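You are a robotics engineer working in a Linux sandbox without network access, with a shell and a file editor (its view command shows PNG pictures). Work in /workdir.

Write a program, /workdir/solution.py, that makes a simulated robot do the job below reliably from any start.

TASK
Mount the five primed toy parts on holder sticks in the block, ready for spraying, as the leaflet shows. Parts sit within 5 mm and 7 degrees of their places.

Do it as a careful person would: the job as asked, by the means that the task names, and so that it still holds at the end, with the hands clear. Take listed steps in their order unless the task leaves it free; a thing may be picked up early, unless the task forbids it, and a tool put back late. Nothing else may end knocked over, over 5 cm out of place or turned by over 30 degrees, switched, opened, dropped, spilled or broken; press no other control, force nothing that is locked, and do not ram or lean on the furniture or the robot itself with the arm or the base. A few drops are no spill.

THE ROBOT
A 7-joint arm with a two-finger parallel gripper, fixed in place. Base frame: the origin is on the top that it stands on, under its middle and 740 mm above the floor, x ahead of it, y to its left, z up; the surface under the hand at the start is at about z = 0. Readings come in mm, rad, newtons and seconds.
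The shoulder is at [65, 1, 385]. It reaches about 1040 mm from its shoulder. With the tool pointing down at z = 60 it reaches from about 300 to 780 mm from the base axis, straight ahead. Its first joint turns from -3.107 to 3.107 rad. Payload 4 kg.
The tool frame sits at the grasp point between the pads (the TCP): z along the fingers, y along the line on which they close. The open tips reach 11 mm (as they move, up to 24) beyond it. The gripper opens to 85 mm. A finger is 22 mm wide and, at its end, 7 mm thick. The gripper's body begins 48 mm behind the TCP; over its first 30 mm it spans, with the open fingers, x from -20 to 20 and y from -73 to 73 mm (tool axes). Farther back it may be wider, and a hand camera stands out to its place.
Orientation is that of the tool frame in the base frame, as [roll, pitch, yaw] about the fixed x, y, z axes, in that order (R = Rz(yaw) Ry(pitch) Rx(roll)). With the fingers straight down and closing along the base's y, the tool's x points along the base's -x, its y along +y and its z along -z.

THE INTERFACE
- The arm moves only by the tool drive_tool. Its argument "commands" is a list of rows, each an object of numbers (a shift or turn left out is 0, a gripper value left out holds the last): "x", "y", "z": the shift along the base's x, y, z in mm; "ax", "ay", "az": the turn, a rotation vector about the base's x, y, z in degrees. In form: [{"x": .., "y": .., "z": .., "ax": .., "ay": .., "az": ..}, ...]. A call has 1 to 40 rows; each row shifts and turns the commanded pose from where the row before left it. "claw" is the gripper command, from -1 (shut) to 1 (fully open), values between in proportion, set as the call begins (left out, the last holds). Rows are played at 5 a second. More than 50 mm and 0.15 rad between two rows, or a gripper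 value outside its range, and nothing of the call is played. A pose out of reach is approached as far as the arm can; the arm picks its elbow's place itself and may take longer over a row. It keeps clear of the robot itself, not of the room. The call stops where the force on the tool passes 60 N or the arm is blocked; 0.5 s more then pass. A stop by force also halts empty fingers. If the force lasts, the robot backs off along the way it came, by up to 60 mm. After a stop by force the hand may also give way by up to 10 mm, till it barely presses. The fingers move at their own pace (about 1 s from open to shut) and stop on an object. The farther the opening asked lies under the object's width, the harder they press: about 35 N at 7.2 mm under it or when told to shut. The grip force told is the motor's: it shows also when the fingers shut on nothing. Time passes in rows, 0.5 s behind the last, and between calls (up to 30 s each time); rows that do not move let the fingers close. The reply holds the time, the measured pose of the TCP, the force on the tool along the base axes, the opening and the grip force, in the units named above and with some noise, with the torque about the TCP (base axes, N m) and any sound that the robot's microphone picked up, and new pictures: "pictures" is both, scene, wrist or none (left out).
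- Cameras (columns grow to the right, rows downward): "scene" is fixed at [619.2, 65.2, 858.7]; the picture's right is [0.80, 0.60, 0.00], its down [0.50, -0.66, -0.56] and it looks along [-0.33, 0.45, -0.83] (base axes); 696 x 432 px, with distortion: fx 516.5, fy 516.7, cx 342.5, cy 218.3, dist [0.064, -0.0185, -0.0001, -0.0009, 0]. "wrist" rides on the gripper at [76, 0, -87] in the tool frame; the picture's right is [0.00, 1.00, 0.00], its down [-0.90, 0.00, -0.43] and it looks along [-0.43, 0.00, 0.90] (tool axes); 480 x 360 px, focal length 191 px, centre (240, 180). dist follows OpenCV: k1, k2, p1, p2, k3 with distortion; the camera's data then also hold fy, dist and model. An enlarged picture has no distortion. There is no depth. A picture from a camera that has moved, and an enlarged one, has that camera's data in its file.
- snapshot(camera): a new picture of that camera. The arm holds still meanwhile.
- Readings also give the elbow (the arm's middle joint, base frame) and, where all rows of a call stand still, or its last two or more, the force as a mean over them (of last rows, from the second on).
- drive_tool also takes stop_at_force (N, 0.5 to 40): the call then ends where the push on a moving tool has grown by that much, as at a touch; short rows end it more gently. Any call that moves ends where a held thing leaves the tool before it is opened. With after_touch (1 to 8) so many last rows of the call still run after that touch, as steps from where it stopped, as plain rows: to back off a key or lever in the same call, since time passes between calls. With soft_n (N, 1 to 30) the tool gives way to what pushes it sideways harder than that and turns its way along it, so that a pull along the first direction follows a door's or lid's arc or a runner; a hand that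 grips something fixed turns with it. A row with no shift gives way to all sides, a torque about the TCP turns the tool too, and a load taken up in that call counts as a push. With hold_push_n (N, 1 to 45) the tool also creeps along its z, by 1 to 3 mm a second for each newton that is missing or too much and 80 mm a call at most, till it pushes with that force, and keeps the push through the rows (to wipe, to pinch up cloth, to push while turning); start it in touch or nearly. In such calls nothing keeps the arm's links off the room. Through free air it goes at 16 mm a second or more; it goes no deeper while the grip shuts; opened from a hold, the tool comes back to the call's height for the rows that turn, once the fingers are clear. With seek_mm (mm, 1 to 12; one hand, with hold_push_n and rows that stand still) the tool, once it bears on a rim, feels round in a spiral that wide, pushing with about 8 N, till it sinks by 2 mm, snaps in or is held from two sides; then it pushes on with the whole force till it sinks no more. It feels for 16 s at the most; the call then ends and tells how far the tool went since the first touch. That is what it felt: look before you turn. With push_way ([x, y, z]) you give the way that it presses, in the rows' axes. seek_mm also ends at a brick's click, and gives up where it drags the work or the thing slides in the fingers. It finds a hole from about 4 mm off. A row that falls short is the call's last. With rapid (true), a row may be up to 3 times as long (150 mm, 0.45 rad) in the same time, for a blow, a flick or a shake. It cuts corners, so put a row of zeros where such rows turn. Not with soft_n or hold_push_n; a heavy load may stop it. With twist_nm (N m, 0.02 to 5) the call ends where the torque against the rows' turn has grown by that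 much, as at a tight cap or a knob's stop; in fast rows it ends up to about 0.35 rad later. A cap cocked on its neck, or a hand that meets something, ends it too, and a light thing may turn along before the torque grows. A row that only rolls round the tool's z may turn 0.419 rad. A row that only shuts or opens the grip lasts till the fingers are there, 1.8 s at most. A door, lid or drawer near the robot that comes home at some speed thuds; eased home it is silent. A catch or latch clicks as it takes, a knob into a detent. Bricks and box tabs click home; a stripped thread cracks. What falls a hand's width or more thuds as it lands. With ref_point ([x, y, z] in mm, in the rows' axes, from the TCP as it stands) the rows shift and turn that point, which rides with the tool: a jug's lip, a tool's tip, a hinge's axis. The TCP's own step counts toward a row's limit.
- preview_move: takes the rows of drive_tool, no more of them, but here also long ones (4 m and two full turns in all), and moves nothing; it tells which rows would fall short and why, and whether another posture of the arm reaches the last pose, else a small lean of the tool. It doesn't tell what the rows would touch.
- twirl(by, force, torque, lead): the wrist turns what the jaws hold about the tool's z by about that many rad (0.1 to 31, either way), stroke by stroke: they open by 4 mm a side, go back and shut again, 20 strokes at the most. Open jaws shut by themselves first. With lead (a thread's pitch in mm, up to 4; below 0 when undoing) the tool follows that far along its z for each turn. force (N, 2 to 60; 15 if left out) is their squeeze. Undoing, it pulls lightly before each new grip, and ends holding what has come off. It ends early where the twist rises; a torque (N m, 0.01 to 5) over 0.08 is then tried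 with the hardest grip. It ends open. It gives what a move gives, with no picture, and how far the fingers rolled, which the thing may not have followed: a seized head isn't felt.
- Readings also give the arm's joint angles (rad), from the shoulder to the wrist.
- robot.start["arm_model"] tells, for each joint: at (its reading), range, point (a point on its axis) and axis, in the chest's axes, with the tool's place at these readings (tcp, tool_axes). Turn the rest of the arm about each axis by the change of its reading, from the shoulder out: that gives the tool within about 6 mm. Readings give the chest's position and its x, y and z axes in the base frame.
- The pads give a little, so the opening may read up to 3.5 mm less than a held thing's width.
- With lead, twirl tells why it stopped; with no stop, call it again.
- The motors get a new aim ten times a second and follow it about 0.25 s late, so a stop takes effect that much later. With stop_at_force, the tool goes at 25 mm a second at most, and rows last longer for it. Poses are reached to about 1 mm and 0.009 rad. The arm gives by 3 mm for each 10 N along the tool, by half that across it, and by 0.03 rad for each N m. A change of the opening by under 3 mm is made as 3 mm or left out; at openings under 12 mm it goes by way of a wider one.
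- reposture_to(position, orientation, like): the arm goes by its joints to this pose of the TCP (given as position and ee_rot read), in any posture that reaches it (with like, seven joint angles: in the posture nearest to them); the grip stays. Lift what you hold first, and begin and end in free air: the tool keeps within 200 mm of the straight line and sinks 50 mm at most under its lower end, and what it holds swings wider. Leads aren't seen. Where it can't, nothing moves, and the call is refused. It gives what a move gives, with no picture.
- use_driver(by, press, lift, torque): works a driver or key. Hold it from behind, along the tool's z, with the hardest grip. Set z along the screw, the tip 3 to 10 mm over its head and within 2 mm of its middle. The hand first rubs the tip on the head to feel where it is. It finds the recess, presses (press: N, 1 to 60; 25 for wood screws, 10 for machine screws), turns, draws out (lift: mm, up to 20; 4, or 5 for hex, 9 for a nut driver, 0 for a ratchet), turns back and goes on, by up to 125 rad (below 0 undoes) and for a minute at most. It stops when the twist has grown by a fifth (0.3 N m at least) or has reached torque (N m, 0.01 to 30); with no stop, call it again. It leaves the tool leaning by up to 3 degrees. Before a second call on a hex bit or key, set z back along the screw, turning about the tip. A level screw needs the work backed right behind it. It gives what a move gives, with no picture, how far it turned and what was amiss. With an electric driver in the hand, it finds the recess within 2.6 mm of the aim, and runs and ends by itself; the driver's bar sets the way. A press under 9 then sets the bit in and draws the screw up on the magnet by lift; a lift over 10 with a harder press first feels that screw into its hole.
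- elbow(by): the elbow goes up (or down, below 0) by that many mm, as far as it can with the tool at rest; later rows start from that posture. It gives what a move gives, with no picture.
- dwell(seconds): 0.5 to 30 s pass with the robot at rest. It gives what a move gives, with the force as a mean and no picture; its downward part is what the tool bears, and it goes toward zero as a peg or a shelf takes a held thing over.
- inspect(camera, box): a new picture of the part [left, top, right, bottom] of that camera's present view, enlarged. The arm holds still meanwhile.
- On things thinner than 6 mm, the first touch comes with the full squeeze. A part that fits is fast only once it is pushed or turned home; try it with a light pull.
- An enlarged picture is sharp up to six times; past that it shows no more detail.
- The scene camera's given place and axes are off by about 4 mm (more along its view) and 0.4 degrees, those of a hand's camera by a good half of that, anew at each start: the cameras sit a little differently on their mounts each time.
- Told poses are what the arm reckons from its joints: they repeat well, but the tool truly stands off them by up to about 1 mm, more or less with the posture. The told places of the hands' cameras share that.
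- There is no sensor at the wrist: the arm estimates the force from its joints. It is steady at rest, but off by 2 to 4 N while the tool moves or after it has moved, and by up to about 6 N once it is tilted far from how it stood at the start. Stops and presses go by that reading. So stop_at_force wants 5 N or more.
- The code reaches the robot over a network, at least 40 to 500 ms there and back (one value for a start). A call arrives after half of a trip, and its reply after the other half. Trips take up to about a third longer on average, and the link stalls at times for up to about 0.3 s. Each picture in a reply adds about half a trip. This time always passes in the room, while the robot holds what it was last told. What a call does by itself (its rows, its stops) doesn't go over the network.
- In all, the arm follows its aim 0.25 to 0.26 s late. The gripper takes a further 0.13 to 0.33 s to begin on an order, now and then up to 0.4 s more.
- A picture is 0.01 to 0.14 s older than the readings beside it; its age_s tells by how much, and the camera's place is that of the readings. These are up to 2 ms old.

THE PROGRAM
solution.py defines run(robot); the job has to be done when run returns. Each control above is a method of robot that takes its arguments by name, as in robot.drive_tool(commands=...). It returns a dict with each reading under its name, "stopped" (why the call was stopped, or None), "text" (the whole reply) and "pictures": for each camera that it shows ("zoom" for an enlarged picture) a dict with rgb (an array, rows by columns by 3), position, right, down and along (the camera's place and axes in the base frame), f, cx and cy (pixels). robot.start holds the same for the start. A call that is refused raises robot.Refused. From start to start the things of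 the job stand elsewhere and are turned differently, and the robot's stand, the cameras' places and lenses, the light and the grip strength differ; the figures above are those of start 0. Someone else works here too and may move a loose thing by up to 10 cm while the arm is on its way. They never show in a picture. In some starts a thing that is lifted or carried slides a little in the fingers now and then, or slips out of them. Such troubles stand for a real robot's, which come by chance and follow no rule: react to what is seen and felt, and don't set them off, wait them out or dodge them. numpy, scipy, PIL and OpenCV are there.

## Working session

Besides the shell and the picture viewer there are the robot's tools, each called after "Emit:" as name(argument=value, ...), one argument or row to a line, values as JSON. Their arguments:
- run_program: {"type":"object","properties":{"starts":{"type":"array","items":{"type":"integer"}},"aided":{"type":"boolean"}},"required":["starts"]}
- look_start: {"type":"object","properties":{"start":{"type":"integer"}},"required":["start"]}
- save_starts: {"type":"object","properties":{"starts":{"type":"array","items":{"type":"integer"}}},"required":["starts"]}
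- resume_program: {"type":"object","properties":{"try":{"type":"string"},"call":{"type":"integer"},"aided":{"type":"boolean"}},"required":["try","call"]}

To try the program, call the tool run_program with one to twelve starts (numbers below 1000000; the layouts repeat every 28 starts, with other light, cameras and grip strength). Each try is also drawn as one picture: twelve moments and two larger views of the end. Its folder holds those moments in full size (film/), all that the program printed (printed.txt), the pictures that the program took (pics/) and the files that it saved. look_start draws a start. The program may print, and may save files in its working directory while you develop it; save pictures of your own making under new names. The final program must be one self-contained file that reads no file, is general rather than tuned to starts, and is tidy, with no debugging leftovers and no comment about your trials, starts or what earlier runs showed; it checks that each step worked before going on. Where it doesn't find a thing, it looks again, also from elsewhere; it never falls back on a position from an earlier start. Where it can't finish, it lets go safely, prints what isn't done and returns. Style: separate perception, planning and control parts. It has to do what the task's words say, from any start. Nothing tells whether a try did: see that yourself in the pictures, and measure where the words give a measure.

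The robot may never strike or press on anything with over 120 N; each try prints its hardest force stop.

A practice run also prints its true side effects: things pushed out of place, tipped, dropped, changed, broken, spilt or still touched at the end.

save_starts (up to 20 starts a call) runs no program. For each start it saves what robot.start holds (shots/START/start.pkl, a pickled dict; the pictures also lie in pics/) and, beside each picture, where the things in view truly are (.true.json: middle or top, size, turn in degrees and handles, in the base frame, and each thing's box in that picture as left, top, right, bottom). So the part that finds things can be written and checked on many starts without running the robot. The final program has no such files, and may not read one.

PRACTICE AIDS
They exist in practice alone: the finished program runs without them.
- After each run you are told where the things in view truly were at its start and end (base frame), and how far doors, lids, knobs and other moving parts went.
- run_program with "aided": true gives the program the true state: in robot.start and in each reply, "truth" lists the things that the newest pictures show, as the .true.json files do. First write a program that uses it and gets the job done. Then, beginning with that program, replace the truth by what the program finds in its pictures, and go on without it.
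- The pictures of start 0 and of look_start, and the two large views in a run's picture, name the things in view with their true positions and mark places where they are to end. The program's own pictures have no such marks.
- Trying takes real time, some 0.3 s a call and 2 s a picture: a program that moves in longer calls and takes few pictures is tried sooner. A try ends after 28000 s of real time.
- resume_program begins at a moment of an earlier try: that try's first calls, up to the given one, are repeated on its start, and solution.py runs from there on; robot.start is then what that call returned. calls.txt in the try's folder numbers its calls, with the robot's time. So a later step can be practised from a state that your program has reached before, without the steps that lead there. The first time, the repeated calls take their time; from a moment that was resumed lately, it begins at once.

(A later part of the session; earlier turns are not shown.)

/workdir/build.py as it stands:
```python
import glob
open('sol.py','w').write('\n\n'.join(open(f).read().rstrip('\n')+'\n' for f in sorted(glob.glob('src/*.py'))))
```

```bash
cd /workdir; sed -i '452s/distance(spots) > 6) & (world.leaflet/distance(spots) > 12) \& (world.leaflet/' src/2_perception.py; sed -n 452p src/2_perception.py; python3 build.py; cat src/1_model.py
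```

```text
    spots = spots[(world.block.solid.distance(spots) > 12) & (world.leaflet.solid.distance(spots) > 6)]
"""Mounts five primed toy parts on holder sticks in the block, in the leaflet's order.

The parts of this file: geometry (what the things look like), perception (where they are), planning (how the arm
gets there), control (moving it) and the job itself. Lengths are in mm, poses are 4 x 4 matrices in the base frame.
"""
from collections import Counter
from dataclasses import dataclass, field
from functools import lru_cache
from itertools import accumulate, product

import cv2
import numpy as np
from scipy.sparse.csgraph import dijkstra
from scipy.spatial import KDTree
from scipy.spatial.transform import Rotation

# ======================================================================================================================
# Geometry
# ======================================================================================================================

UP = np.array([0.0, 0.0, 1.0])


def first(items):
    return next(iter(items), None)


def unit(v):
    return v / np.maximum(np.linalg.norm(v, axis=-1, keepdims=True), 1e-9)


def dot(a, b):
    return np.einsum("...i,...i->...", a, b)


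def turn(vector):
    """Rotation matrices of rotation vectors."""
    vector = np.array(vector, float)
    return Rotation.from_rotvec(vector.reshape(-1, 3)).as_matrix().reshape(vector.shape[:-1] + (3, 3))


def yawed(angle):
    return turn(np.multiply.outer(angle, UP))


def pitched(angle):
    return turn(np.multiply.outer(angle, [0.0, 1.0, 0.0]))


def aligning(a, b):
    """The smallest rotation that takes direction a to direction b."""
    axis = np.cross(a, b) + 1e-7 * np.cross(a, [0.6, 0.8, 0.0])
    return turn(unit(axis) * np.arccos(np.clip(dot(a, b), -1, 1))[..., None])


def degrees_between(a, b):
    return np.degrees(np.arccos(np.clip(dot(a, b), -1, 1)))


def pose_of(place=(0, 0, 0), rotation=np.eye(3)):
    place, rotation = np.asarray(place, float), np.asarray(rotation, float)
    pose = np.zeros(np.broadcast_shapes(place.shape[:-1], rotation.shape[:-2]) + (4, 4))
    pose[..., :3, :3], pose[..., :3, 3], pose[..., 3, 3] = rotation, place, 1
    return pose


def place_of(pose):
    return pose[..., :3, 3]


def axis_of(pose):
    return pose[..., :3, 2]


def yaw_of(pose):
    return np.arctan2(pose[1, 0], pose[0, 0])


def shifted(pose, by):
    return pose_of(place_of(pose) + by, pose[..., :3, :3])


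def inverse(pose):
    back = np.swapaxes(pose[..., :3, :3], -1, -2)
    return pose_of(-np.einsum("...ij,...j->...i", back, place_of(pose)), back)


def carried(pose, points):
    """Points (n, 3) of a frame in the frame's parent, for one pose or a stack of them."""
    return np.asarray(points) @ np.swapaxes(pose[..., :3, :3], -1, -2) + place_of(pose)[..., None, :]


def pose_error(pose, target):
    """The shift and the rotation vector that lead from one pose to another."""
    return place_of(target) - place_of(pose), Rotation.from_matrix(target[:3, :3] @ pose[:3, :3].T).as_rotvec()


def circle(radius, centre, count):
    """Points and tangents of a level circle."""
    angle = np.arange(count) * 2 * np.pi / count
    spokes = np.c_[np.cos(angle), np.sin(angle), 0 * angle]
    return spokes * radius + centre, np.cross(UP, spokes)


@dataclass
class Box:
    frame: np.ndarray
    low: tuple
    high: tuple

    def moved(self, pose):
        return Box(pose @ self.frame, self.low, self.high)

    def grown(self, by):
        return Box(self.frame, np.subtract(self.low, by), np.add(self.high, by))

    def distance(self, points):
        """Signed distance of points from the box."""
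        local = (points - place_of(self.frame)) @ self.frame[:3, :3]
        beyond = np.maximum(self.low - local, local - self.high)
        return np.linalg.norm(np.maximum(beyond, 0), axis=-1) + np.minimum(beyond.max(-1), 0)

    def nearest_point(self, point):
        return carried(self.frame, np.clip(carried(inverse(self.frame), [point]), self.low, self.high))[0]

    def entry(self, origin, rays):
        """How far along each ray the box begins; infinite where the ray misses it."""
        start = (origin - place_of(self.frame)) @ self.frame[:3, :3]
        rays = rays @ self.frame[:3, :3] + 1e-9
        a, b = (self.low - start) / rays, (self.high - start) / rays
        near, far = np.minimum(a, b).max(-1), np.maximum(a, b).min(-1)
        return np.where((near < far) & (near > 0), near, np.inf)

    def rim_points(self, pitch):
        """Points along the twelve edges."""
        ticks = [np.linspace(a, b, int((b - a) / pitch) + 2) for a, b in zip(self.low, self.high)]
        points = np.array(list(product(*ticks)))
        on_faces = (np.isclose(points, self.low) | np.isclose(points, self.high)).sum(1)
        return carried(self.frame, points[on_faces >= 2])


def box(x, y, z, frame=np.eye(4)):
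    return Box(frame, *np.array([sorted(x), sorted(y), sorted(z)], float).T)


class Lathe:
    """A turned thing. Its frame lies in the middle of its foot, with z along its axis."""

    def __init__(self, name, profile, marks, waist, balls, lying_tilt, solid=None):
        self.name = name
        self.profile = np.array(profile, float)  # (radius, height), from the foot to the top
        self.marks = marks  # circles that show on an end face: (radius, height, the way the face looks)
        self.waist = waist  # the height at which it is gripped or rests when it lies
        self.balls = np.array(balls, float)  # (height, radius) of balls that cover it
        self.lying_tilt = np.radians(lying_tilt)
        self.length = self.profile[-1, 1]
        self.width = 2 * self.radius_at(waist)
        self.solid = solid  # a box that is about as good as the thing at hiding others
        self.unmarked = Lathe(name, profile, [], waist, balls, lying_tilt) if marks else self

    def radius_at(self, height):
        return np.interp(height, self.profile[:, 1], self.profile[:, 0], left=0, right=0)

    def depth_under(self, axis):
        """How far the thing reaches below its frame when its axis points that way."""
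        rise = axis[..., 2:]
        return (self.profile[:, 0] * np.sqrt(np.maximum(1 - rise ** 2, 0)) - self.profile[:, 1] * rise).max(-1)


def holder_stick(name, length):
    rod = length - 20
    profile = [(2.3, 0), (4, 2), (4, rod), (9, rod), (9, rod + 3), (7, rod + 3), (7, rod + 15), (4.7, length)]
    balls = [(h, 4.3) for h in np.arange(3, rod, 4)] + [(rod + 2, 9.2), (rod + 8, 7.5), (rod + 14, 7.5)]
    cork = box((-8, 8), (-8, 8), (rod, length))
    return Lathe(name, profile, [(4.7, length, 1)], rod - 25, balls, 90 - np.degrees(5 / rod), cork)


LONG = holder_stick("long stick", 120)
SHORT = holder_stick("short stick", 82)
HEAD = Lathe(
    "head",
    [(12.5, 0), (15.0, 1.3), (17.2, 3), (19.1, 5), (20.3, 7), (21.2, 9), (21.9, 11), (22.3, 13), (22.5, 16), (21.8, 19),
     (20.5, 22), (19.0, 25), (17.0, 28), (14.3, 31), (11.8, 33), (9.4, 35), (7.2, 37), (4.6, 40), (2.1, 44)],
    [(7.3, 0, -1), (2.1, 44, 1)], 16, [(18, 22.5), (36, 9)], 112, box((-18, 18), (-18, 18), (1, 33)))
BODY = Lathe(
    "body",
    [(13.0, 0), (15.8, 1.7), (18.0, 4), (19.4, 7), (20.0, 10), (20.4, 14), (20.45, 18), (19.85, 22), (18.8, 26),
     (17.5, 30), (15.8, 34), (13.3, 38), (10.5, 41), (7.3, 43), (5.9, 44), (5.9, 45), (7.5, 48), (7.5, 49)],
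    [(7.3, 0, -1), (7.5, 49, 1)], 17, [(16, 20.5), (28, 18), (44, 9)], 105, box((-16, 16), (-16, 16), (1, 40)))
BALL = Lathe("ball", [(21.5 * np.sin(a), 21.5 - 21.5 * np.cos(a)) for a in np.linspace(0.1, 3.04, 14)], [], 21.5, [], 0)
STICKS, PARTS = (LONG, SHORT), (HEAD, BODY)
KIT = {LONG: 3, SHORT: 2, BODY: 2, HEAD: 3}  # how many of each, in the leaflet's order
HOLDER = {LONG: LONG, SHORT: SHORT, HEAD: LONG, BODY: SHORT}
CORK_LENGTH = 17


class Slab:
    """A thing with flat faces, given by a box in its frame, and the holes in the box's top."""
    waist = 0.0

    def __init__(self, name, solid, holes=(), top_only=False):
        self.name, self.solid, self.holes, self.top_only = name, solid, np.array(holes, float), top_only


BOARD_TOP = 12.0
LANE = 48.0  # the pitch of the sticks in their rack
SADDLES = [(x, (lane - 2) * LANE + side, 7.5) for lane, stick in enumerate((LONG, SHORT, LONG, SHORT, LONG))
           for x in (-160.5, -124.5 - stick.length) for side in (-6, 6)]  # in the rack's frame, as balls
SADDLE_RADIUS = 5.5
HOLE_RADIUS, HOLE_DEPTH = 4.4, 25.0
HOLES = {LONG: [(-70, 22, 0), (0, 22, 0), (70, 22, 0)], SHORT: [(-35, -22, 0), (35, -22, 0)]}
BOARD = Slab("board", box((-340, 340), (-145, 145), (-BOARD_TOP, 0)))
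BLOCK = Slab("block", box((-105, 105), (-45, 45), (-40, 0)), HOLES[LONG] + HOLES[SHORT])
BLOCK_TOP = BOARD_TOP + 40
LEAFLET = Slab("leaflet", box((-210, 210), (0, 297), (-110, 0), pose_of((0, 0, 4), turn([np.radians(60), 0, 0]))),
               top_only=True)
WALL = box((580, 2000), (-2000, 2000), (-100, 2000))  # in the rack's frame: no room is counted on past the far end
MID_BOARD = box((-260, 260), (-35, 35), (0, 200))  # in the board's frame: loads keep near here, away from the edges
TABLE = box((-3000, 3000), (-3000, 3000), (-100, 0))
UNDER_PART_HEIGHT = box((-3000, 3000), (-3000, 3000), (-100, 60))
UNDER_LEAFLET_HEIGHT = box((-3000, 3000), (-3000, 3000), (-100, 270))
STAND = [box((-100, 130), (-130, 230), (0, 108)), box((-120, -25), (125, 225), (0, 1200))]
ARM_BASE = box((8, 112), (-52, 52), (0, 450))


@dataclass(eq=False)
class Thing:
    kind: object
    pose: np.ndarray
    match: float = 0.0  # how well the pictures bear out its outline
    shown: float = 0.0  # how many whole views of it they add up to

    @property
    def middle(self):
        return place_of(self.pose) + axis_of(self.pose) * self.kind.waist

    @property
    def evidence(self):
        return self.shown * (self.match - 0.2)

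    @property
    def solid(self):
        return self.kind.solid.moved(self.pose)

    def balls(self):
        return np.c_[place_of(self.pose) + np.outer(self.kind.balls[:, 0], axis_of(self.pose)), self.kind.balls[:, 1]]


def is_near(thing, other, distance, degrees):
    return (np.linalg.norm(thing.middle - other.middle) < distance
            and degrees_between(axis_of(thing.pose), axis_of(other.pose)) < degrees)


def balls_of(things):
    return np.vstack([np.zeros((0, 4))] + [thing.balls() for thing in things])


def gap_between(thing, other):
    own, rest = thing.balls()[:, None], other.balls()
    return (np.linalg.norm(own[..., :3] - rest[:, :3], axis=-1) - own[..., 3] - rest[:, 3]).min()


def overlaps(thing, others):
    """Whether much of a thing lies where others are."""
    own, rest = thing.balls()[:, None], balls_of(others)
    gaps = np.linalg.norm(own[..., :3] - rest[:, :3], axis=-1) / (own[..., 3] + rest[:, 3])
    return (gaps < (1.1 if thing.kind in STICKS else 0.6)).any(1).mean() > 0.45


@dataclass
class World:
    """What is known of the workplace."""
    board: Thing
    leaflet: Thing = None
    block: Thing = None
    rack: np.ndarray = None  # in the board's frame
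    loose: list = field(default_factory=list)
    mounted: dict = field(default_factory=dict)  # (kind, number of the hole) -> thing

    @property
    def things(self):
        return self.loose + list(self.mounted.values())

    def seat(self, kind, hole):
        """Where the foot of a thing belongs."""
        stick = HOLDER[kind]
        rise = 0 if kind is stick else stick.length - CORK_LENGTH
        return carried(self.block.pose, HOLES[stick])[hole] + UP * (rise - HOLE_DEPTH)

    def free_holes(self, kind):
        """The holes that are ready for a thing of that kind, the farthest from the robot first."""
        holes = [hole for hole in range(KIT[kind])
                 if (kind, hole) not in self.mounted and (kind in STICKS or (HOLDER[kind], hole) in self.mounted)]
        return sorted(holes, key=lambda hole: -np.linalg.norm(self.seat(kind, hole)[:2]))

    def floor_at(self, points):
        """The height of the block under points, or of the board under or close by them, else that of the table."""
        flat = points * [1, 1, 0]
        return np.select([self.block.solid.distance(flat + UP * (BLOCK_TOP - 10)) < 1,
                          self.board.solid.distance(flat + UP * BOARD_TOP / 2) < 7], [BLOCK_TOP, BOARD_TOP], 0.0)


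def finger_reach(opening):
    """How far the finger tips stand beyond the TCP."""
    return np.interp(opening, [0, 25, 40, 55, 70, 85], [24.5, 24.3, 23.0, 20.5, 16.5, 11.0])


def hand_boxes(opening, closing_to=None):
    """The fingers and the rest of the hand as boxes in the tool frame."""
    inner, tip = opening / 2, finger_reach(opening)
    end = tip if closing_to is None else finger_reach(closing_to)
    widest = max(66, inner + 31)
    fingers, rest = [], [
        box((-20, 20), (-42, 42), (-100, -48)), box((-38, 38), (-38, 38), (-310, -98)),
        box((-56, -30), (-25, 25), (-121, -84)), box((30, 76), (-50, 50), (-170, -138))]
    for side in (-1, 1):
        fingers += [box((-11, 11), (side * inner, side * (inner + 7)), (tip - 38, end)),
                    box((-11, 11), (side * (inner + 7), side * (inner + 14)), (tip - 38, end - 6))]
        rest += [box((-14, 14), (side * inner, side * (inner + 31)), (tip - 58, tip - 38)),
                 box((-20, 20), (side * 8, side * (inner + 12)), (-80, tip - 58)),
                 box((-14, 14), (side * 20, side * (widest + inner + 31) / 2), (-50, tip - 58)),
                 box((-14, 14), (side * 20, side * widest), (-95, -50))]
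    return fingers, rest


def cork_room(stick, poses):
    """For poses of a held stick in the tool frame: how far its collar and its cork keep from the fingers."""
    rims = np.vstack([circle(radius, height * UP, 20)[0] for radius, height in stick.profile[3:7]])
    tip = finger_reach(stick.width)
    return np.min([box((-11, 11), (side * stick.width / 2, side * 40), (tip - 58, tip)).distance(carried(poses, rims))
                   for side in (-1, 1)], (0, -1))


def can_be_held(kind, poses):
    """For poses in the tool frame: whether a thing is between the pads, and no part of it in the fingers."""
    if kind in PARTS:
        return np.full(poses.shape[:-2], True)
    tip = finger_reach(kind.width)
    rod = carried(poses, np.outer(np.arange(0, kind.length - 20, 5), UP))
    return (box((-11, 11), (-4, 4), (tip - 38, tip)).distance(rod).min(-1) < 3) & (cork_room(kind, poses) > -2.5)


HAND_CAMERA_BOX = box((30, 97), (-14, 14), (-126, -84))
HAND_CAMERA = pose_of((76, 0, -87), np.array([[0, 1, 0], [-0.9026, 0, -0.4305], [-0.4305, 0, 0.9026]]).T)
SIGHT_PAST_FINGERS = HAND_CAMERA @ pose_of(rotation=turn([np.radians(13), 0, 0]))
```

```bash
cd /workdir; sed -n 1,330p src/2_perception.py
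```

```text
# ======================================================================================================================
# Perception
# ======================================================================================================================

@dataclass(eq=False)
class Camera:
    name: str
    pose: np.ndarray = field(default_factory=lambda: np.eye(4))  # its true pose in the frame of the told one


class Lens:
    """A camera's projection at one moment, and the solids that may hide things from it."""

    def __init__(self, picture, camera, blinds=()):
        self.camera, self.blinds, self.range_map = camera, list(blinds), None
        self.told = pose_of(picture["position"], np.array([picture[k] for k in ("right", "down", "along")]).T)
        self.focal = np.array([picture["f"], picture.get("fy", picture["f"])])
        self.centre = np.array([picture["cx"], picture["cy"]]) - 0.5
        self.bend = picture.get("dist", (0, 0))[:2]
        self.size = np.array(picture["rgb"].shape[1::-1])

    @property
    def pose(self):
        return self.told @ self.camera.pose

    @property
    def eye(self):
        return place_of(self.pose)

    def project(self, points):
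        local = (points - self.eye) @ self.pose[:3, :3]
        flat = np.clip(local[..., :2] / np.maximum(local[..., 2:], 1), -2, 2)
        square = np.minimum(dot(flat, flat), 1)[..., None]
        return flat * (1 + square * (self.bend[0] + square * self.bend[1])) * self.focal + self.centre

    def pixel_size(self, points):
        return np.maximum((points - self.eye) @ axis_of(self.pose), 1) / self.focal[0]

    def frames(self, pixels, margin=2):
        x, y = np.moveaxis(pixels, -1, 0)
        return (x > margin) & (y > margin) & (x < self.size[0] - 1 - margin) & (y < self.size[1] - 1 - margin)

    def add_blinds(self, boxes):
        self.blinds, self.range_map = self.blinds + boxes, None

    def free_range(self, rays):
        return np.min([np.full(rays.shape[:-1], 1e4)] + [blind.entry(self.eye, rays) for blind in self.blinds], 0)

    def sees(self, points, balls=()):
        """Whether points are in the picture, and hidden neither by the blinds nor by the balls."""
        pixels, distance = self.project(points), np.sqrt(dot(points - self.eye, points - self.eye))
        if distance.size > 2000:
            if self.range_map is None:
                flat = (np.moveaxis(np.mgrid[2:self.size[0]:4, 2:self.size[1]:4], 0, -1) - self.centre) / self.focal
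                self.range_map = self.free_range(unit(np.insert(flat, 2, 1, -1) @ self.pose[:3, :3].T))
            cells = np.clip(pixels.astype(int) // 4, 0, np.subtract(self.range_map.shape, 1))
            return self.frames(pixels) & (self.range_map[cells[..., 0], cells[..., 1]] > distance - 5)
        rays = (points - self.eye) / distance[..., None]
        seen = self.frames(pixels) & (self.free_range(rays) > distance - 1)
        if len(balls):
            offsets = balls[:, :3] - self.eye
            along = rays @ offsets.T
            inside = balls[:, 3] ** 2 - dot(offsets, offsets) + along ** 2
            seen &= ~((inside > 0) & (along > 0) & (along - np.sqrt(abs(inside)) < distance[..., None])).any(-1)
        return seen


class View(Lens):
    """A picture, as brightness and two hues whose steps don't depend on the exposure."""
    OPPONENTS = np.array([[0.2, 0.3, 0.1], [1.5, -1.5, 0], [0.5, 0.5, -1]], np.float32).T

    def __init__(self, picture, camera, blinds=()):
        super().__init__(picture, camera, blinds)
        self.colour = np.log(picture["rgb"].astype(np.float32) + 25) @ self.OPPONENTS
        self.smooth = cv2.GaussianBlur(self.colour, (0, 0), 0.8)
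        self.edge_maps = {}

    @staticmethod
    def sample(image, pixels):
        flat = pixels.reshape(-1, 2).astype(np.float32)
        rows = np.resize(flat, (len(flat) // 1024 + 1, 1024, 2))
        values = cv2.remap(image, rows, None, cv2.INTER_LINEAR, borderMode=cv2.BORDER_REPLICATE)
        return values.reshape(-1, image.shape[2])[:len(flat)].reshape(pixels.shape[:-1] + image.shape[2:])

    def colour_at(self, points):
        return self.sample(self.smooth, self.project(points))

    def edge_map(self, blur):
        """The edges' directions as doubled angles, spread by about that many pixels; faint edges count less."""
        step = int(np.clip(np.round(2 * np.log2(blur)), 0, 8))
        if step not in self.edge_maps:
            blur = 2 ** (step / 2)
            smooth = cv2.GaussianBlur(self.colour, (0, 0), 0.7 + 0.2 * blur)
            gx, gy = (cv2.Sobel(smooth, -1, *order, scale=1 / 8) for order in ((1, 0), (0, 1)))
            tensor = np.dstack([dot(gx, gx) - dot(gy, gy), 2 * dot(gx, gy), dot(gx, gx) + dot(gy, gy)])
            tensor = cv2.GaussianBlur(tensor, (0, 0), blur)
            self.edge_maps[step] = tensor[..., :2] / (tensor[..., 2:] + 4e-4 / blur)
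        return self.edge_maps[step]

    def agreement(self, points, tangents, slack):
        """From -1 to 1: whether the picture has an edge of that direction within some mm of each point."""
        pixels = self.project(points)
        x, y = np.moveaxis(unit(np.cross(points - self.eye, tangents) @ self.pose[:3, :2]), -1, 0)
        edges = self.sample(self.edge_map(slack / np.median(self.pixel_size(points.reshape(-1, 3)[::17]))), pixels)
        return edges[..., 0] * (x * x - y * y) + edges[..., 1] * 2 * x * y

    def across(self, points, tangents):
        return unit(np.cross(points - self.eye, tangents))

    def edge_offsets(self, points, tangents, reach):
        """How far across its tangent the likeliest edge lies from each point, and how clear that edge is (0 to 1)."""
        pixel, normals = self.pixel_size(points)[:, None], self.across(points, tangents)
        reach = np.maximum(reach, 2.0 * pixel)
        steps = np.linspace(-1, 1, 2 * int(min(np.median(reach / pixel), 30) * 1.5) + 5) * (reach + pixel)
        lines = points[:, None] + normals[:, None] * steps[..., None]
        colours = np.mean([self.colour_at(lines + (tangents * pixel * side)[:, None]) for side in (-1.2, 0, 1.2)], 0)
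        pitch = steps[:, 1:2] - steps[:, :1]
        slope = np.linalg.norm(np.gradient(colours, axis=1), axis=-1) * pixel / pitch
        before, here, after = slope[:, :-2], slope[:, 1:-1], slope[:, 2:]
        peaks = np.where((here >= before) & (here > after), here, 0)
        best = np.arange(len(points)), (np.sqrt(peaks) * np.exp(-(steps[:, 1:-1] / reach) ** 2)).argmax(1)
        between = 0.5 * (after - before)[best] / np.maximum((2 * here - before - after)[best], 1e-9)
        return steps[:, 1:-1][best] + np.clip(between, -1, 1) * pitch[:, 0], peaks[best] ** 2 / (peaks[best] ** 2 + 6e-4)


@lru_cache(maxsize=None)
def lathe_surface(kind):
    """A net of points and normals over a turned thing. Sharp corners get a fan of normals."""
    corners = np.vstack([[0, 0], kind.profile, [0, kind.length]])
    sides = np.diff(corners, axis=0)
    slopes = np.arctan2(-sides[:, 0], sides[:, 1])
    bends = np.r_[0, np.diff(slopes), 0]
    rounded = np.where(abs(bends) < np.radians(25), bends / 2, 0)
    rows = []
    for i, side in enumerate(sides):
        begin, end = slopes[i] - rounded[i], slopes[i] + rounded[i + 1]
        rows += [[*corners[i] + side * t, begin + (end - begin) * t]
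                 for t in np.linspace(0, 1, int(np.linalg.norm(side) / 3) + 2)]
    radius, height, slope = np.array(rows).T[:, :, None, None]
    spokes = circle(1, 0, 24)[0]
    return radius * spokes + height * UP, np.cos(slope) * spokes + np.sin(slope) * UP


def lathe_outline(kind, eye):
    """Points and tangents of a turned thing's silhouette and marks, seen from a place in its frame."""
    points, normals = lathe_surface(kind)
    net = np.concatenate([points, normals, dot(normals, eye - points)[..., None]], -1)
    found = []
    for a, b in ((net[:-1], net[1:]), (net, np.roll(net, 1, 1))):
        turning = a[..., 6] * b[..., 6] < 0
        a, b = a[turning], b[turning]
        found.append(a + (b - a) * a[:, 6:] / (a[:, 6:] - b[:, 6:]))
    found = np.vstack(found)
    edges = [(found[:, :3], unit(np.cross(found[:, 3:6], found[:, :3] - eye)))]
    edges += [circle(r, h * UP, 12) for r, h, way in kind.marks if way * unit(eye - h * UP)[2] > 0.25]
    points, tangents = map(np.vstack, zip(*edges))
    towards = points[:, None] + unit(eye - points)[:, None] * np.geomspace(1, kind.length, 24)[:, None]
    hidden = np.hypot(towards[..., 0], towards[..., 1]) < kind.radius_at(towards[..., 2]) - 0.4
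    points, tangents = points[~hidden.any(1)], tangents[~hidden.any(1)]
    spaced = np.unique(np.round(unit(points - eye) * np.linalg.norm(eye) / 1.5), axis=0, return_index=True)[1]
    return points[spaced], tangents[spaced]


def slab_outline(kind, eye):
    """Points and tangents of a slab's edges and holes, seen from a place in its frame."""
    solid = kind.solid
    ends, eye = np.array([solid.low, solid.high]), carried(inverse(solid.frame), [eye])[0]
    facing = np.array([eye < ends[0], eye > ends[1]])
    edges = [circle(HOLE_RADIUS, hole, 10) for hole in kind.holes]
    for (along, a, b), i, j in product(((0, 1, 2), (1, 0, 2), (2, 0, 1)), (0, 1), (0, 1)):
        if (b == 2 and j == 1) if kind.top_only else (facing[i, a] or facing[j, b]):
            count = int((ends[1, along] - ends[0, along]) ** 0.7 / 3) + 1
            points = np.zeros((count, 3))
            points[:, along] = np.linspace(*ends[:, along], 2 * count + 1)[1::2]
            points[:, a], points[:, b] = ends[i, a], ends[j, b]
            edges.append((points, np.tile(np.eye(3)[along], (count, 1))))
    points, tangents = map(np.vstack, zip(*edges))
    return carried(solid.frame, points), tangents @ solid.frame[:3, :3].T


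def outline(kind, pose, lens):
    """Points and tangents of the edges that a thing in that pose shows to a camera."""
    trace = lathe_outline if isinstance(kind, Lathe) else slab_outline
    points, tangents = trace(kind, carried(inverse(pose), [lens.eye])[0])
    return carried(pose, points), tangents @ pose[:3, :3].T


def seen_outline(thing, lens, others=()):
    """The part of a thing's outline that isn't hidden, also by other things, and its share of the whole."""
    points, tangents = outline(thing.kind, thing.pose, lens)
    seen = lens.sees(points, balls_of(t for t in others if t is not thing))
    return points[seen], tangents[seen], seen.mean()


def match_of(thing, views, others=(), slack=0.6):
    """How well the pictures bear out a thing's outline (up to 1), and how many whole views of it they add up to."""
    total = shown = 0.0
    for view in views:
        points, tangents, share = seen_outline(thing, view, others)
        if share:
            offset, _ = view.edge_offsets(points, tangents, 2 * slack)
            nearness = np.exp(-(offset / np.hypot(slack, 0.7 * view.pixel_size(points))) ** 2)
            total, shown = total + share * (view.agreement(points, tangents, slack) * nearness).mean(), shown + share
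    return total / max(shown, 0.2), shown


def sweep(kind, poses, shifts, views, slack, keep=1):
    """The best matches among all the poses, each shifted in all the ways."""
    total, shown = np.zeros((2, len(poses), len(shifts)))
    for view, (i, pose) in product(views, enumerate(poses)):
        framed = np.flatnonzero(view.frames(view.project(Thing(kind, pose).middle + shifts), margin=-150))
        if len(framed):
            points, tangents = outline(kind, pose, view)
            points = points + shifts[framed, None]
            seen = view.sees(points)
            total[i, framed] += (view.agreement(points, tangents, slack) * seen).mean(1)
            shown[i, framed] += seen.mean(1)
    scores = total / (shown + 0.5)
    best = np.unravel_index(np.argsort(-scores, axis=None)[:keep], scores.shape)
    return [Thing(kind, shifted(poses[i], shifts[j]), scores[i, j]) for i, j in zip(*best)]


def grid(reach, pitch, heights=(0,)):
    """Level shifts within a square."""
    x, y = (np.arange(-(r // pitch), r // pitch + 1) * pitch for r in np.broadcast_to(reach, 2))
    return np.array(list(product(x, y, heights)), float)


@dataclass
class Play:
    """How far a fit may plausibly shift (mm) and turn (degrees) a thing or a camera, along and about given axes."""
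    shift: tuple
    rotation: tuple
    axes: np.ndarray = field(default_factory=lambda: np.eye(3))

    @property
    def basis(self):
        return np.kron(np.eye(2), self.axes) * np.r_[self.shift, np.radians(self.rotation)]


ON_THE_LEVEL = Play((15, 15, 0), (0, 0, 10))
FIXED = Play((0, 0, 0), (0, 0, 0))
SCENE_CAMERA_PLAY = Play((4, 4, 6), (0.4, 0.4, 0.4))
HAND_CAMERA_PLAY = Play((2.5, 2.5, 3.5), (0.3, 0.3, 0.3))


def fit(plays, views, reaches, others=()):
    """Moves things and cameras, each within its play, till the things' outlines lie on the pictures' edges."""
    bodies = list(plays)
    things = [b for b in bodies if isinstance(b, Thing)]
    spent = np.zeros(6 * len(bodies))
    for reach in reaches:
        slopes, offsets, weights = [], [], []
        for view, thing in product(views, things):
            points, tangents, share = seen_outline(thing, view, others)
            if not share:
                continue
            normals = view.across(points, tangents)
            offset, clarity = view.edge_offsets(points, tangents, reach)
            slope = np.zeros((len(points), len(bodies), 6))
            slope[:, bodies.index(thing)] = np.c_[normals, np.cross(points - thing.middle, normals)] @ plays[thing].basis
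            if view.camera in plays:
                twist = np.c_[normals, np.cross(points - view.eye, normals)] @ np.kron(np.eye(2), view.pose[:3, :3])
                slope[:, bodies.index(view.camera)] = -twist @ plays[view.camera].basis
            noise = np.hypot(0.25 + 0.25 * reach, 0.5 * view.pixel_size(points))
            slopes.append(slope.reshape(len(points), -1) / noise[:, None])
            offsets.append(offset / noise)
            weights.append(clarity * min(1, 30 / len(points)))
        if not slopes:
            break
        slopes, offsets, weights = map(np.concatenate, (slopes, offsets, weights))
        step = np.zeros_like(spent)
        for width in (4, 2, 1.2, 0.8):
            weighted = slopes.T * (weights / (1 + ((offsets - slopes @ step) / width) ** 2) ** 2)
            step = np.linalg.solve(weighted @ slopes + np.eye(len(step)), weighted @ offsets - spent)
        spent += step
        for body, move in zip(bodies, step.reshape(-1, 6)):
            shift, rotation = np.split(plays[body].basis @ move, 2)
            if isinstance(body, Camera):
                body.pose = body.pose @ pose_of(shift, turn(rotation))
            else:
                body.pose = pose_of(body.middle + shift, turn(rotation)) @ shifted(body.pose, -body.middle)
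    for thing in things:
        thing.match, thing.shown = match_of(thing, views, others)


def best_fit(guesses, views, reaches, play=ON_THE_LEVEL, others=()):
    for guess in guesses:
        fit({guess: play}, views, reaches, others)
    return max(guesses, key=lambda thing: thing.match)


def all_round(pitch, span=360):
    return yawed(np.radians(np.arange(0, span, pitch)))


def spaced(things, gap):
    """The best matches that keep a gap between them."""
    kept = []
    for thing in sorted(things, key=lambda t: -t.match):
        if all(np.linalg.norm(thing.middle - other.middle) > gap for other in kept):
            kept.append(thing)
    return kept


def free_play(thing, shift, degrees):
    """The play of a turned thing that may shift and tilt in any way."""
    return Play((shift,) * 3, (degrees, degrees, 0), thing.pose[:3, :3])


def mark_match(kind, poses, views):
    """How clearly the circles on a turned thing's end faces show, summed over the views, for each of the poses."""
    total = np.zeros(len(poses))
    for view, (radius, height, way) in product(views, kind.marks):
        points, tangents = circle(radius, height * UP, 16)
        points, tangents = carried(poses, points), tangents @ np.swapaxes(poses[:, :3, :3], 1, 2)
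        facing = way * dot(unit(view.eye - points.mean(1)), axis_of(poses)) > 0.25
        total += facing * (view.agreement(points, tangents, 0.5) * view.sees(points)).mean(1)
    return total


def evidence_for(thing, views, others=()):
    """What speaks for a turned thing's pose. Its marks are faint, so they count apart from its silhouette."""
    match, shown = match_of(Thing(thing.kind.unmarked, thing.pose), views, others)
    return shown * (match - 0.2) + 0.4 * mark_match(thing.kind, thing.pose[None], views)[0]


def turned_about(pose, pivot, vectors):
    return pose_of(pivot, turn(vectors)) @ shifted(pose, -pivot)
```

```bash
cd /workdir; sed -n 331,640p src/2_perception.py
```

```text
def best_of_each_tilt(guesses):
    return sorted({axis_of(g.pose).tobytes(): g for g in reversed(guesses)}.values(), key=lambda g: -g.match)


def retilted(part, views, others=()):
    """A part with its tilt searched anew. It is nearly a ball, so a fit alone may come to rest at a wrong tilt."""
    kind, centre, nudges = part.kind, part.middle + axis_of(part.pose), np.vstack([np.zeros(3), np.eye(3), -np.eye(3)])
    coarse, fine = (turned_about(part.pose, centre, np.radians(grid(30, pitch)) @ part.pose[:3, :3].T) for pitch in (5, 1))
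    poses = [guess.pose for guess in best_of_each_tilt(sweep(kind.unmarked, coarse, nudges, views, 0.8, keep=60))[:3]]
    poses += [fine[mark_match(kind, fine, [view]).argmax()] for view in views]
    guesses = [Thing(kind, pose) for pose in poses]
    for guess in guesses:
        fit({guess: free_play(guess, 2, 5)}, views, (2, 1.5, 1, 0.7), others)
    return max([part] + guesses, key=lambda guess: evidence_for(guess, views, others) + 0.1 * (guess is part))


def find_board(views):
    guesses = sweep(BOARD, pose_of(UP * BOARD_TOP, all_round(4, 180)), grid(900, 25), views, 12, keep=6)
    return best_fit(guesses, views, (25, 15, 8, 4, 2), Play((15, 15, 3), (0.3, 0.3, 10)))


def tints(spots, views, board):
    """How the colour at each spot differs from the board's, in each view; not a number where it is hidden."""
    wood, steps = carried(board.pose, grid((320, 130), 20)), []
    for view in views:
        seen = view.sees(wood)
        step = view.colour_at(spots) - np.median(view.colour_at(wood[seen] if seen.any() else wood), 0)
        steps.append(np.where(view.sees(spots)[..., None] & (seen.sum() > 20), step, np.nan))
    return np.array(steps)


def find_block(views, board, former=None):
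    """The block is redder than the board. It is taken to have turned by less than a right angle since it was seen."""
    places = carried(board.pose, grid((380, 200), 8, [BLOCK_TOP - BOARD_TOP]))
    redness = tints(places[:, None] + grid(24, 12), views, board)[..., 1]
    red_share = (redness > 0.09).sum((0, 2)) / (np.isfinite(redness).sum((0, 2)) + 5)
    turns = all_round(6)
    if former:
        turns = turns[turns[:, :, 0] @ former.pose[:3, 0] > 0]
    guesses = spaced(sweep(BLOCK, pose_of(rotation=turns), places[np.argsort(-red_share)[:400]], views, 4, keep=30), 15)[:3]
    if not former:
        guesses += [Thing(BLOCK, guess.pose @ pose_of(rotation=yawed(np.pi))) for guess in guesses]
    return best_fit(guesses, views, (12, 8, 4, 2, 1))


def find_leaflet(views, board):
    """The leaflet is a sheet that faces the first view, paler than the board and not darker."""
    def merits(things):
        face = carried(LEAFLET.solid.frame, grid((200, 140), 40) + [0, 148, 0])
        steps = tints(carried(np.array([t.pose for t in things]), face), views, board)
        paper = ((steps[..., 0] > -0.08) & (steps[..., 2] < -0.2)).sum((0, 2))
        return paper / (np.isfinite(steps[..., 0]).sum((0, 2)) + 10) + [t.match for t in things]

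    turns = all_round(4)
    turns = turns[turns[:, :, 1] @ unit((board.middle - views[0].eye) * [1, 1, 0]) > 0.1]
    guesses = sweep(LEAFLET, pose_of(board.middle * [1, 1, 0], turns), grid(510, 15), views, 8, keep=200)
    guesses = [guesses[i] for i in np.argsort(-merits(guesses))[:10]]
    best_fit(guesses, views, (15, 10, 6, 4, 2), Play((15, 15, 3), (1, 1, 10)))
    return guesses[merits(guesses).argmax()]


def round_spots(views, world, known):
    """Places on the board and the table round it that hold a pale ball of a part's size, and aren't yet explained."""
    spots = []
    for tile in carried(world.board.pose, grid((480, 160), 160)):
        places = tile + grid(80, 5) @ world.board.pose[:3, :3].T
        places[:, 2] = world.floor_at(places) - 3
        spots += sweep(BALL, [pose_of(tile)], places - tile, views, 2.5, keep=40)
    spots = [s for s in spots if min(slab.solid.distance(s.middle) for slab in (world.block, world.leaflet)) > 12
             and all(np.linalg.norm(s.middle - thing.middle) > 25 for thing in known if thing.kind in PARTS)]
    spots = [s for s in spaced(spots, 30)[:12] if s.match > 0.25]
    for spot in spots:
        fit({spot: Play((5, 5, 5), (0, 0, 0))}, views, (5, 3), known)
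    return [s.middle for s in spots if whiteness(s.middle, views, world.board) is not None]


def whiteness(middle, views, board):
    """Above zero for the bodies' warm white, below it for the heads' grey, None for other colours."""
    steps = tints(middle + grid(6, 6) + UP * 5, views, board).reshape(-1, 3)
    steps = steps[steps[:, 2] < -0.18]
    if len(steps) < 5:
        return None
    brightness, _, yellow = np.median(steps, 0)
    return float(np.clip(brightness - 0.06 + 3 * (yellow + 0.365), -0.1, 0.1))


def socket_darkness(part, views):
    """From -1 to 1: whether a part's socket, where it faces a camera, looks darker than the foot round it."""
    spots, votes = carried(part.pose, np.vstack([[0, 0, 0], circle(10.5, 0, 6)[0]])), []
    for view in views:
        if dot(unit(spots[0] - view.eye), axis_of(part.pose)) > 0.3 and view.sees(spots).all():
            brightness = view.colour_at(spots)[:, 0]
            votes.append(np.clip((np.median(brightness[1:]) - brightness[0]) / 0.1 - 1, -1, 1))
    return np.mean(votes) if votes else 0.0


def identify_part(middle, views, world, kinds=PARTS, white=0.0, others=()):
    """The kind and the pose that best explain a ball at a place: upright unless the pictures say otherwise."""
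    tilts = np.concatenate([all_round(20) @ pitched(np.radians(tilt)) for tilt in (35, 70, 100, 125)])
    options = []
    for kind in kinds:
        colour = white if kind is BODY else -white
        upright = sweep(kind, [pose_of(middle * [1, 1, 0] + UP * world.floor_at(middle))], grid(6, 2), views, 1.5)[0]
        fit({upright: Play((5, 5, 0.7), (0, 0, 0))}, views, (4, 2, 1), others)
        options.append((upright.match + colour + 0.06, upright))
        if upright.match < 0.7:
            poses = pose_of(middle - tilts[:, :, 2] * (kind.waist + 1), tilts)
            guesses = best_of_each_tilt(sweep(kind, poses, grid(2.5, 2.5, (-2.5, 0, 2.5)), views, 1.5, keep=40))
            for guess in sorted(guesses, key=lambda g: -g.match - 0.1 * socket_darkness(g, views))[:3]:
                fit({guess: free_play(guess, 5, 20)}, views, (5, 3, 2, 1), others)
                if degrees_between(axis_of(guess.pose), UP) > 12:
                    options.append((guess.match + colour + 0.1 * socket_darkness(guess, views), guess))
    part = max(options, key=lambda option: option[0])[1]
    return retilted(part, views, others) if degrees_between(axis_of(part.pose), UP) > 12 else part


def cork_spots(views, world, known):
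    """Places on the board and the table round it that are redder than the board, as a cork is, and not yet explained."""
    spots = carried(world.board.pose, grid((560, 240), 3))
    spots[:, 2] = world.floor_at(spots) + 11
    spots = spots[(world.block.solid.distance(spots) > 12) & (world.leaflet.solid.distance(spots) > 6)]
    for ball in balls_of(known):
        spots = spots[np.linalg.norm(spots - ball[:3], axis=1) > ball[3] + 3]
    redness = np.clip(tints(spots, views, world.board)[..., 1], 0, 0.3)
    redness = np.nansum(redness, 0) / (np.isfinite(redness).sum(0) + 0.3)
    spots, redness, found = spots[redness > 0.08], redness[redness > 0.08], []
    while len(spots) and len(found) < 10:
        best = max(KDTree(spots).query_ball_point(spots, 8), key=lambda near: redness[near].sum())
        if redness[best].sum() < 1.2:
            break
        found.append(np.average(spots[best], 0, redness[best]))
        far = np.linalg.norm(spots - found[-1], axis=1) > 18
        spots, redness = spots[far], redness[far]
    return found


def on_axis(thing, heights):
    return carried(thing.pose, np.outer(heights, UP))


def rod_contrast(stick, heights, views):
    """The colour of a stick's rod at some heights, less the colour beside it."""
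    points, steps = on_axis(stick, heights), [np.zeros(3)]
    for view in views:
        aside = 8 * view.across(points, axis_of(stick.pose))
        step = view.colour_at(points) - (view.colour_at(points + aside) + view.colour_at(points - aside)) / 2
        steps += list(step[view.sees(points)])
    return np.median(steps, 0)


def is_stick_coloured(stick, views, board):
    """Whether a stick's cork is redder than the board, and its rod isn't."""
    cork, rod = (tints(on_axis(stick, stick.kind.length - depths), views, board)[..., 1]
                 for depths in (np.arange(4, 15, 2), np.arange(34, 64, 3)))
    return 2 * (cork > 0.1).sum() > (cork <= 0.1).sum() and (rod < 0.07).sum() > (rod >= 0.07).sum()


def likeliest(sticks, world, others):
    """The best match, though not one that is sunk into its floor or into other things."""
    def merit(stick):
        balls = stick.balls()
        sunk = (world.floor_at(balls[:, :3]) + balls[:, 3] - balls[:, 2])[[0, -3]].max()
        return stick.match - 0.05 * max(sunk - 1.5, 0) - overlaps(stick, others)

    return max(sticks, key=merit)


def fitted(sticks, views, others):
    for stick in sticks:
        fit({stick: free_play(stick, 4, 3)}, views, (3, 2, 1.5, 1), others)
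    return sticks


def resloped(stick, views, world, others):
    """A lying stick with its slope searched anew: it may lie flat on its floor, or with either end on something."""
    kind, axis = stick.kind, axis_of(stick.pose)
    cork = on_axis(stick, [kind.length - 11])[0]
    rotations = yawed(np.arctan2(axis[1], axis[0]) + np.radians(range(-8, 9, 2))) @ pitched(kind.lying_tilt)
    axes = rotations[:, :, 2]
    feet = (cork - axes * (kind.length - 11)) * [1, 1, 0] + np.outer(world.floor_at(cork) + kind.depth_under(axes), UP)
    guesses = sweep(kind, pose_of(feet, rotations), grid(8, 2), views, 1.2, keep=2)
    best_fit(guesses, views, (3, 2, 1), others=others)
    if max(guess.match for guess in guesses + [stick]) < 0.42:
        poses = turned_about(stick.pose, cork, np.radians(grid((24, 8), 4)[:, :2]) @ [unit(np.cross(axis, UP)), UP])
        guesses += fitted(sweep(kind, poses, grid(6, 3, range(-6, 13, 3)), views, 1.5, keep=3), views, others)
    best = likeliest(guesses, world, others)
    return likeliest([Thing(kind, best.pose, best.match - 0.03, best.shown), stick], world, others)


def identify_stick(cork, views, world, others):
    """A lying stick with its cork at a place, taken as a long and as a short one, each with a bonus if it fits better."""
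    def lying(kind, rotations):
        return pose_of(cork - rotations[:, :, 2] * (kind.length - 11), rotations)

    rough = sweep(SHORT, lying(SHORT, all_round(5) @ pitched(np.pi / 2)), grid(3, 3), views, 2.5)[0]
    turns = np.concatenate([yawed(np.radians([-3, 0, 3])) @ rough.pose[:3, :3] @ pitched(dip) for dip in (0, -0.06)])
    long, short = fitted([sweep(kind, lying(kind, turns), grid(4, 2, (-2, 0, 2)), views, 1.2)[0] for kind in STICKS],
                         views, others)
    if short.match < 0.38 or overlaps(short, others):
        turns = np.concatenate([all_round(5) @ pitched(np.radians(tilt)) for tilt in range(72, 109, 9)])
        guesses = sweep(SHORT, lying(SHORT, turns), grid(8, 4, range(-4, 17, 5)), views, 2, keep=30)
        short = likeliest([short] + fitted(best_of_each_tilt(guesses)[:6], views, others), world, others)
    short = resloped(short, views, world, others)
    lengthened = Thing(LONG, short.pose @ pose_of(UP * (SHORT.length - LONG.length)))
    long = likeliest([long] + fitted([lengthened], views, others), world, others)
    bonus = 0.3 * longness(long, short, views)
    return [(long, bonus), (short, -bonus)]


def longness(long, short, views):
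    """Of two guesses for one stick: above zero if its rod goes on to the long one's end, else below."""
    end, rest = (rod_contrast(long, np.arange(4, 32, 3) + begin, views) for begin in (0, LONG.length - SHORT.length + 16))
    goes_on = np.clip(end @ rest / (rest @ rest + 1e-6), 0, 1)
    return np.clip(goes_on - 0.5 + 2 * (long.match / max(short.match, 0.1) - 0.88), -0.7, 0.7)


def sticks_at_block(kind, views, world, others):
    """The best matches for a stick that lies on the block or leans on it."""
    block, guesses = world.block, []
    places = carried(block.pose, grid((210, 150), 4)) * [1, 1, 0]
    floors, distances = world.floor_at(places), block.solid.distance(places + UP * (BLOCK_TOP - 10))
    for tilt in [kind.lying_tilt] + [np.radians(90 + way * slope) for way in (-1, 1) for slope in range(21, 66, 6)]:
        near = (floors == BLOCK_TOP) if tilt == kind.lying_tilt else (floors < BLOCK_TOP) & (distances < 50 * abs(np.tan(tilt)) + 10)
        for rotation in all_round(6) @ pitched(tilt):
            axis = rotation[:, 2]
            pose = pose_of(-axis * [1, 1, 0] * kind.length * (axis[2] < 0) + UP * kind.depth_under(axis), rotation)
            shifts, balls = places[near] + np.outer(floors[near], UP), Thing(kind, pose).balls()[::2]
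            gaps = (block.solid.distance(balls[:, :3] + shifts[:, None]) - balls[:, 3]).min(1)
            guesses += sweep(kind, [pose], shifts[abs(gaps) < 2.5], views, 2.5)
    guesses = sorted(guesses, key=lambda guess: -guess.match)[:24]
    for guess in guesses:
        fit({guess: free_play(guess, 4, 4)}, views, (4, 3, 2, 1), others)
    return spaced([guess for guess in guesses if guess.shown > 0.8], 20)


def find_rack(board, sticks):
    """The rack's frame in the board's: with x towards the far end, and with the lanes where the sticks lie."""
    along, across, _ = carried(inverse(board.pose), [stick.middle for stick in sticks]).T
    aside = np.median((across + LANE / 2) % LANE - LANE / 2)
    return pose_of((0, aside, 0), yawed(np.pi * (np.median(along) > 0)))


def follow(thing, views, others=()):
    """A thing found again within a few mm of where it was."""
    guesses = [Thing(thing.kind, thing.pose), sweep(thing.kind, [thing.pose], grid(6, 2), views, 1.2)[0]]
    best_fit(guesses, views, (3, 2, 1, 0.7), free_play(thing, 2, 1.5), [t for t in others if t is not thing])
    return max(guesses, key=lambda guess: guess.evidence)


def held_play(tool, scale=1.0):
    """A held thing slides between the pads and turns about the closing line, and hardly otherwise."""
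    return Play((2 * scale, 0.8, 2 * scale), (1, 2 * scale, 1), tool[:3, :3])


def slid_guesses(thing, tool, views, angles, across):
    """The best matches for a held thing that has turned between the pads by one of the angles, and slid."""
    kind, axis, closing, guesses = thing.kind, axis_of(thing.pose), tool[:3, 1], []
    pivot = place_of(thing.pose) + axis * dot(place_of(tool) + axis_of(tool) * 10 - place_of(thing.pose), axis)
    for pose in turned_about(thing.pose, pivot, np.outer(np.radians(angles), closing)):
        plane = np.array([axis_of(pose), unit(np.cross(closing, axis_of(pose))), closing])
        shifts = grid((78 if kind in STICKS else 12, across), 3) @ plane
        shifts = shifts[can_be_held(kind, inverse(tool) @ shifted(pose, shifts))]
        guesses += sweep(kind, [pose], shifts, views, 1.5, keep=3)
    return sorted(guesses, key=lambda guess: -guess.match)


def find_held(thing, tool, views):
    """A held thing found again. It counts as having slid or turned only if that explains the pictures much better."""
    kind = thing.kind
    best = best_fit([Thing(kind, thing.pose)], views, (3, 2, 1, 0.7), held_play(tool))
    to_beat = evidence_for(best, views) + 0.06
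    searches = ([0], 0 if kind in STICKS else 6, 0.4), (range(-48, 49, 6), 9, 0.25), (range(-120, 121, 4), 18, 0.0)
    for angles, across, enough in searches:
        for guess in slid_guesses(thing, tool, views, angles, across)[:3 + across // 3]:
            fit({guess: held_play(tool, 2)}, views, (4, 2, 1, 0.7))
            evidence = evidence_for(guess, views)
            if evidence > to_beat and is_borne_out(guess, views, 0.25) and can_be_held(kind, inverse(tool) @ guess.pose):
                best, to_beat = guess, evidence
        if min(clear_matches(best, views), default=1) > enough:
            break
    return retilted(best, views) if kind in PARTS else best


def clear_matches(thing, views):
    """A thing's match in each view that shows a fair part of it."""
    return [match for match, shown in (match_of(thing, [view]) for view in views) if shown >= 0.1]


def is_refuted(thing, views):
    return min(clear_matches(thing, views), default=1) < 0.17


def is_borne_out(thing, views, least):
    return min(clear_matches(thing, views), default=0) > least


def has_gone(thing, views, others):
    """Whether a camera looks at a thing's place and none sees it there."""
    looks = [match_of(thing, [view], others, slack=1.5) for view in views]
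    return any(shown > 0.75 for _, shown in looks) and not any(match > 0.25 for match, _ in looks)
```

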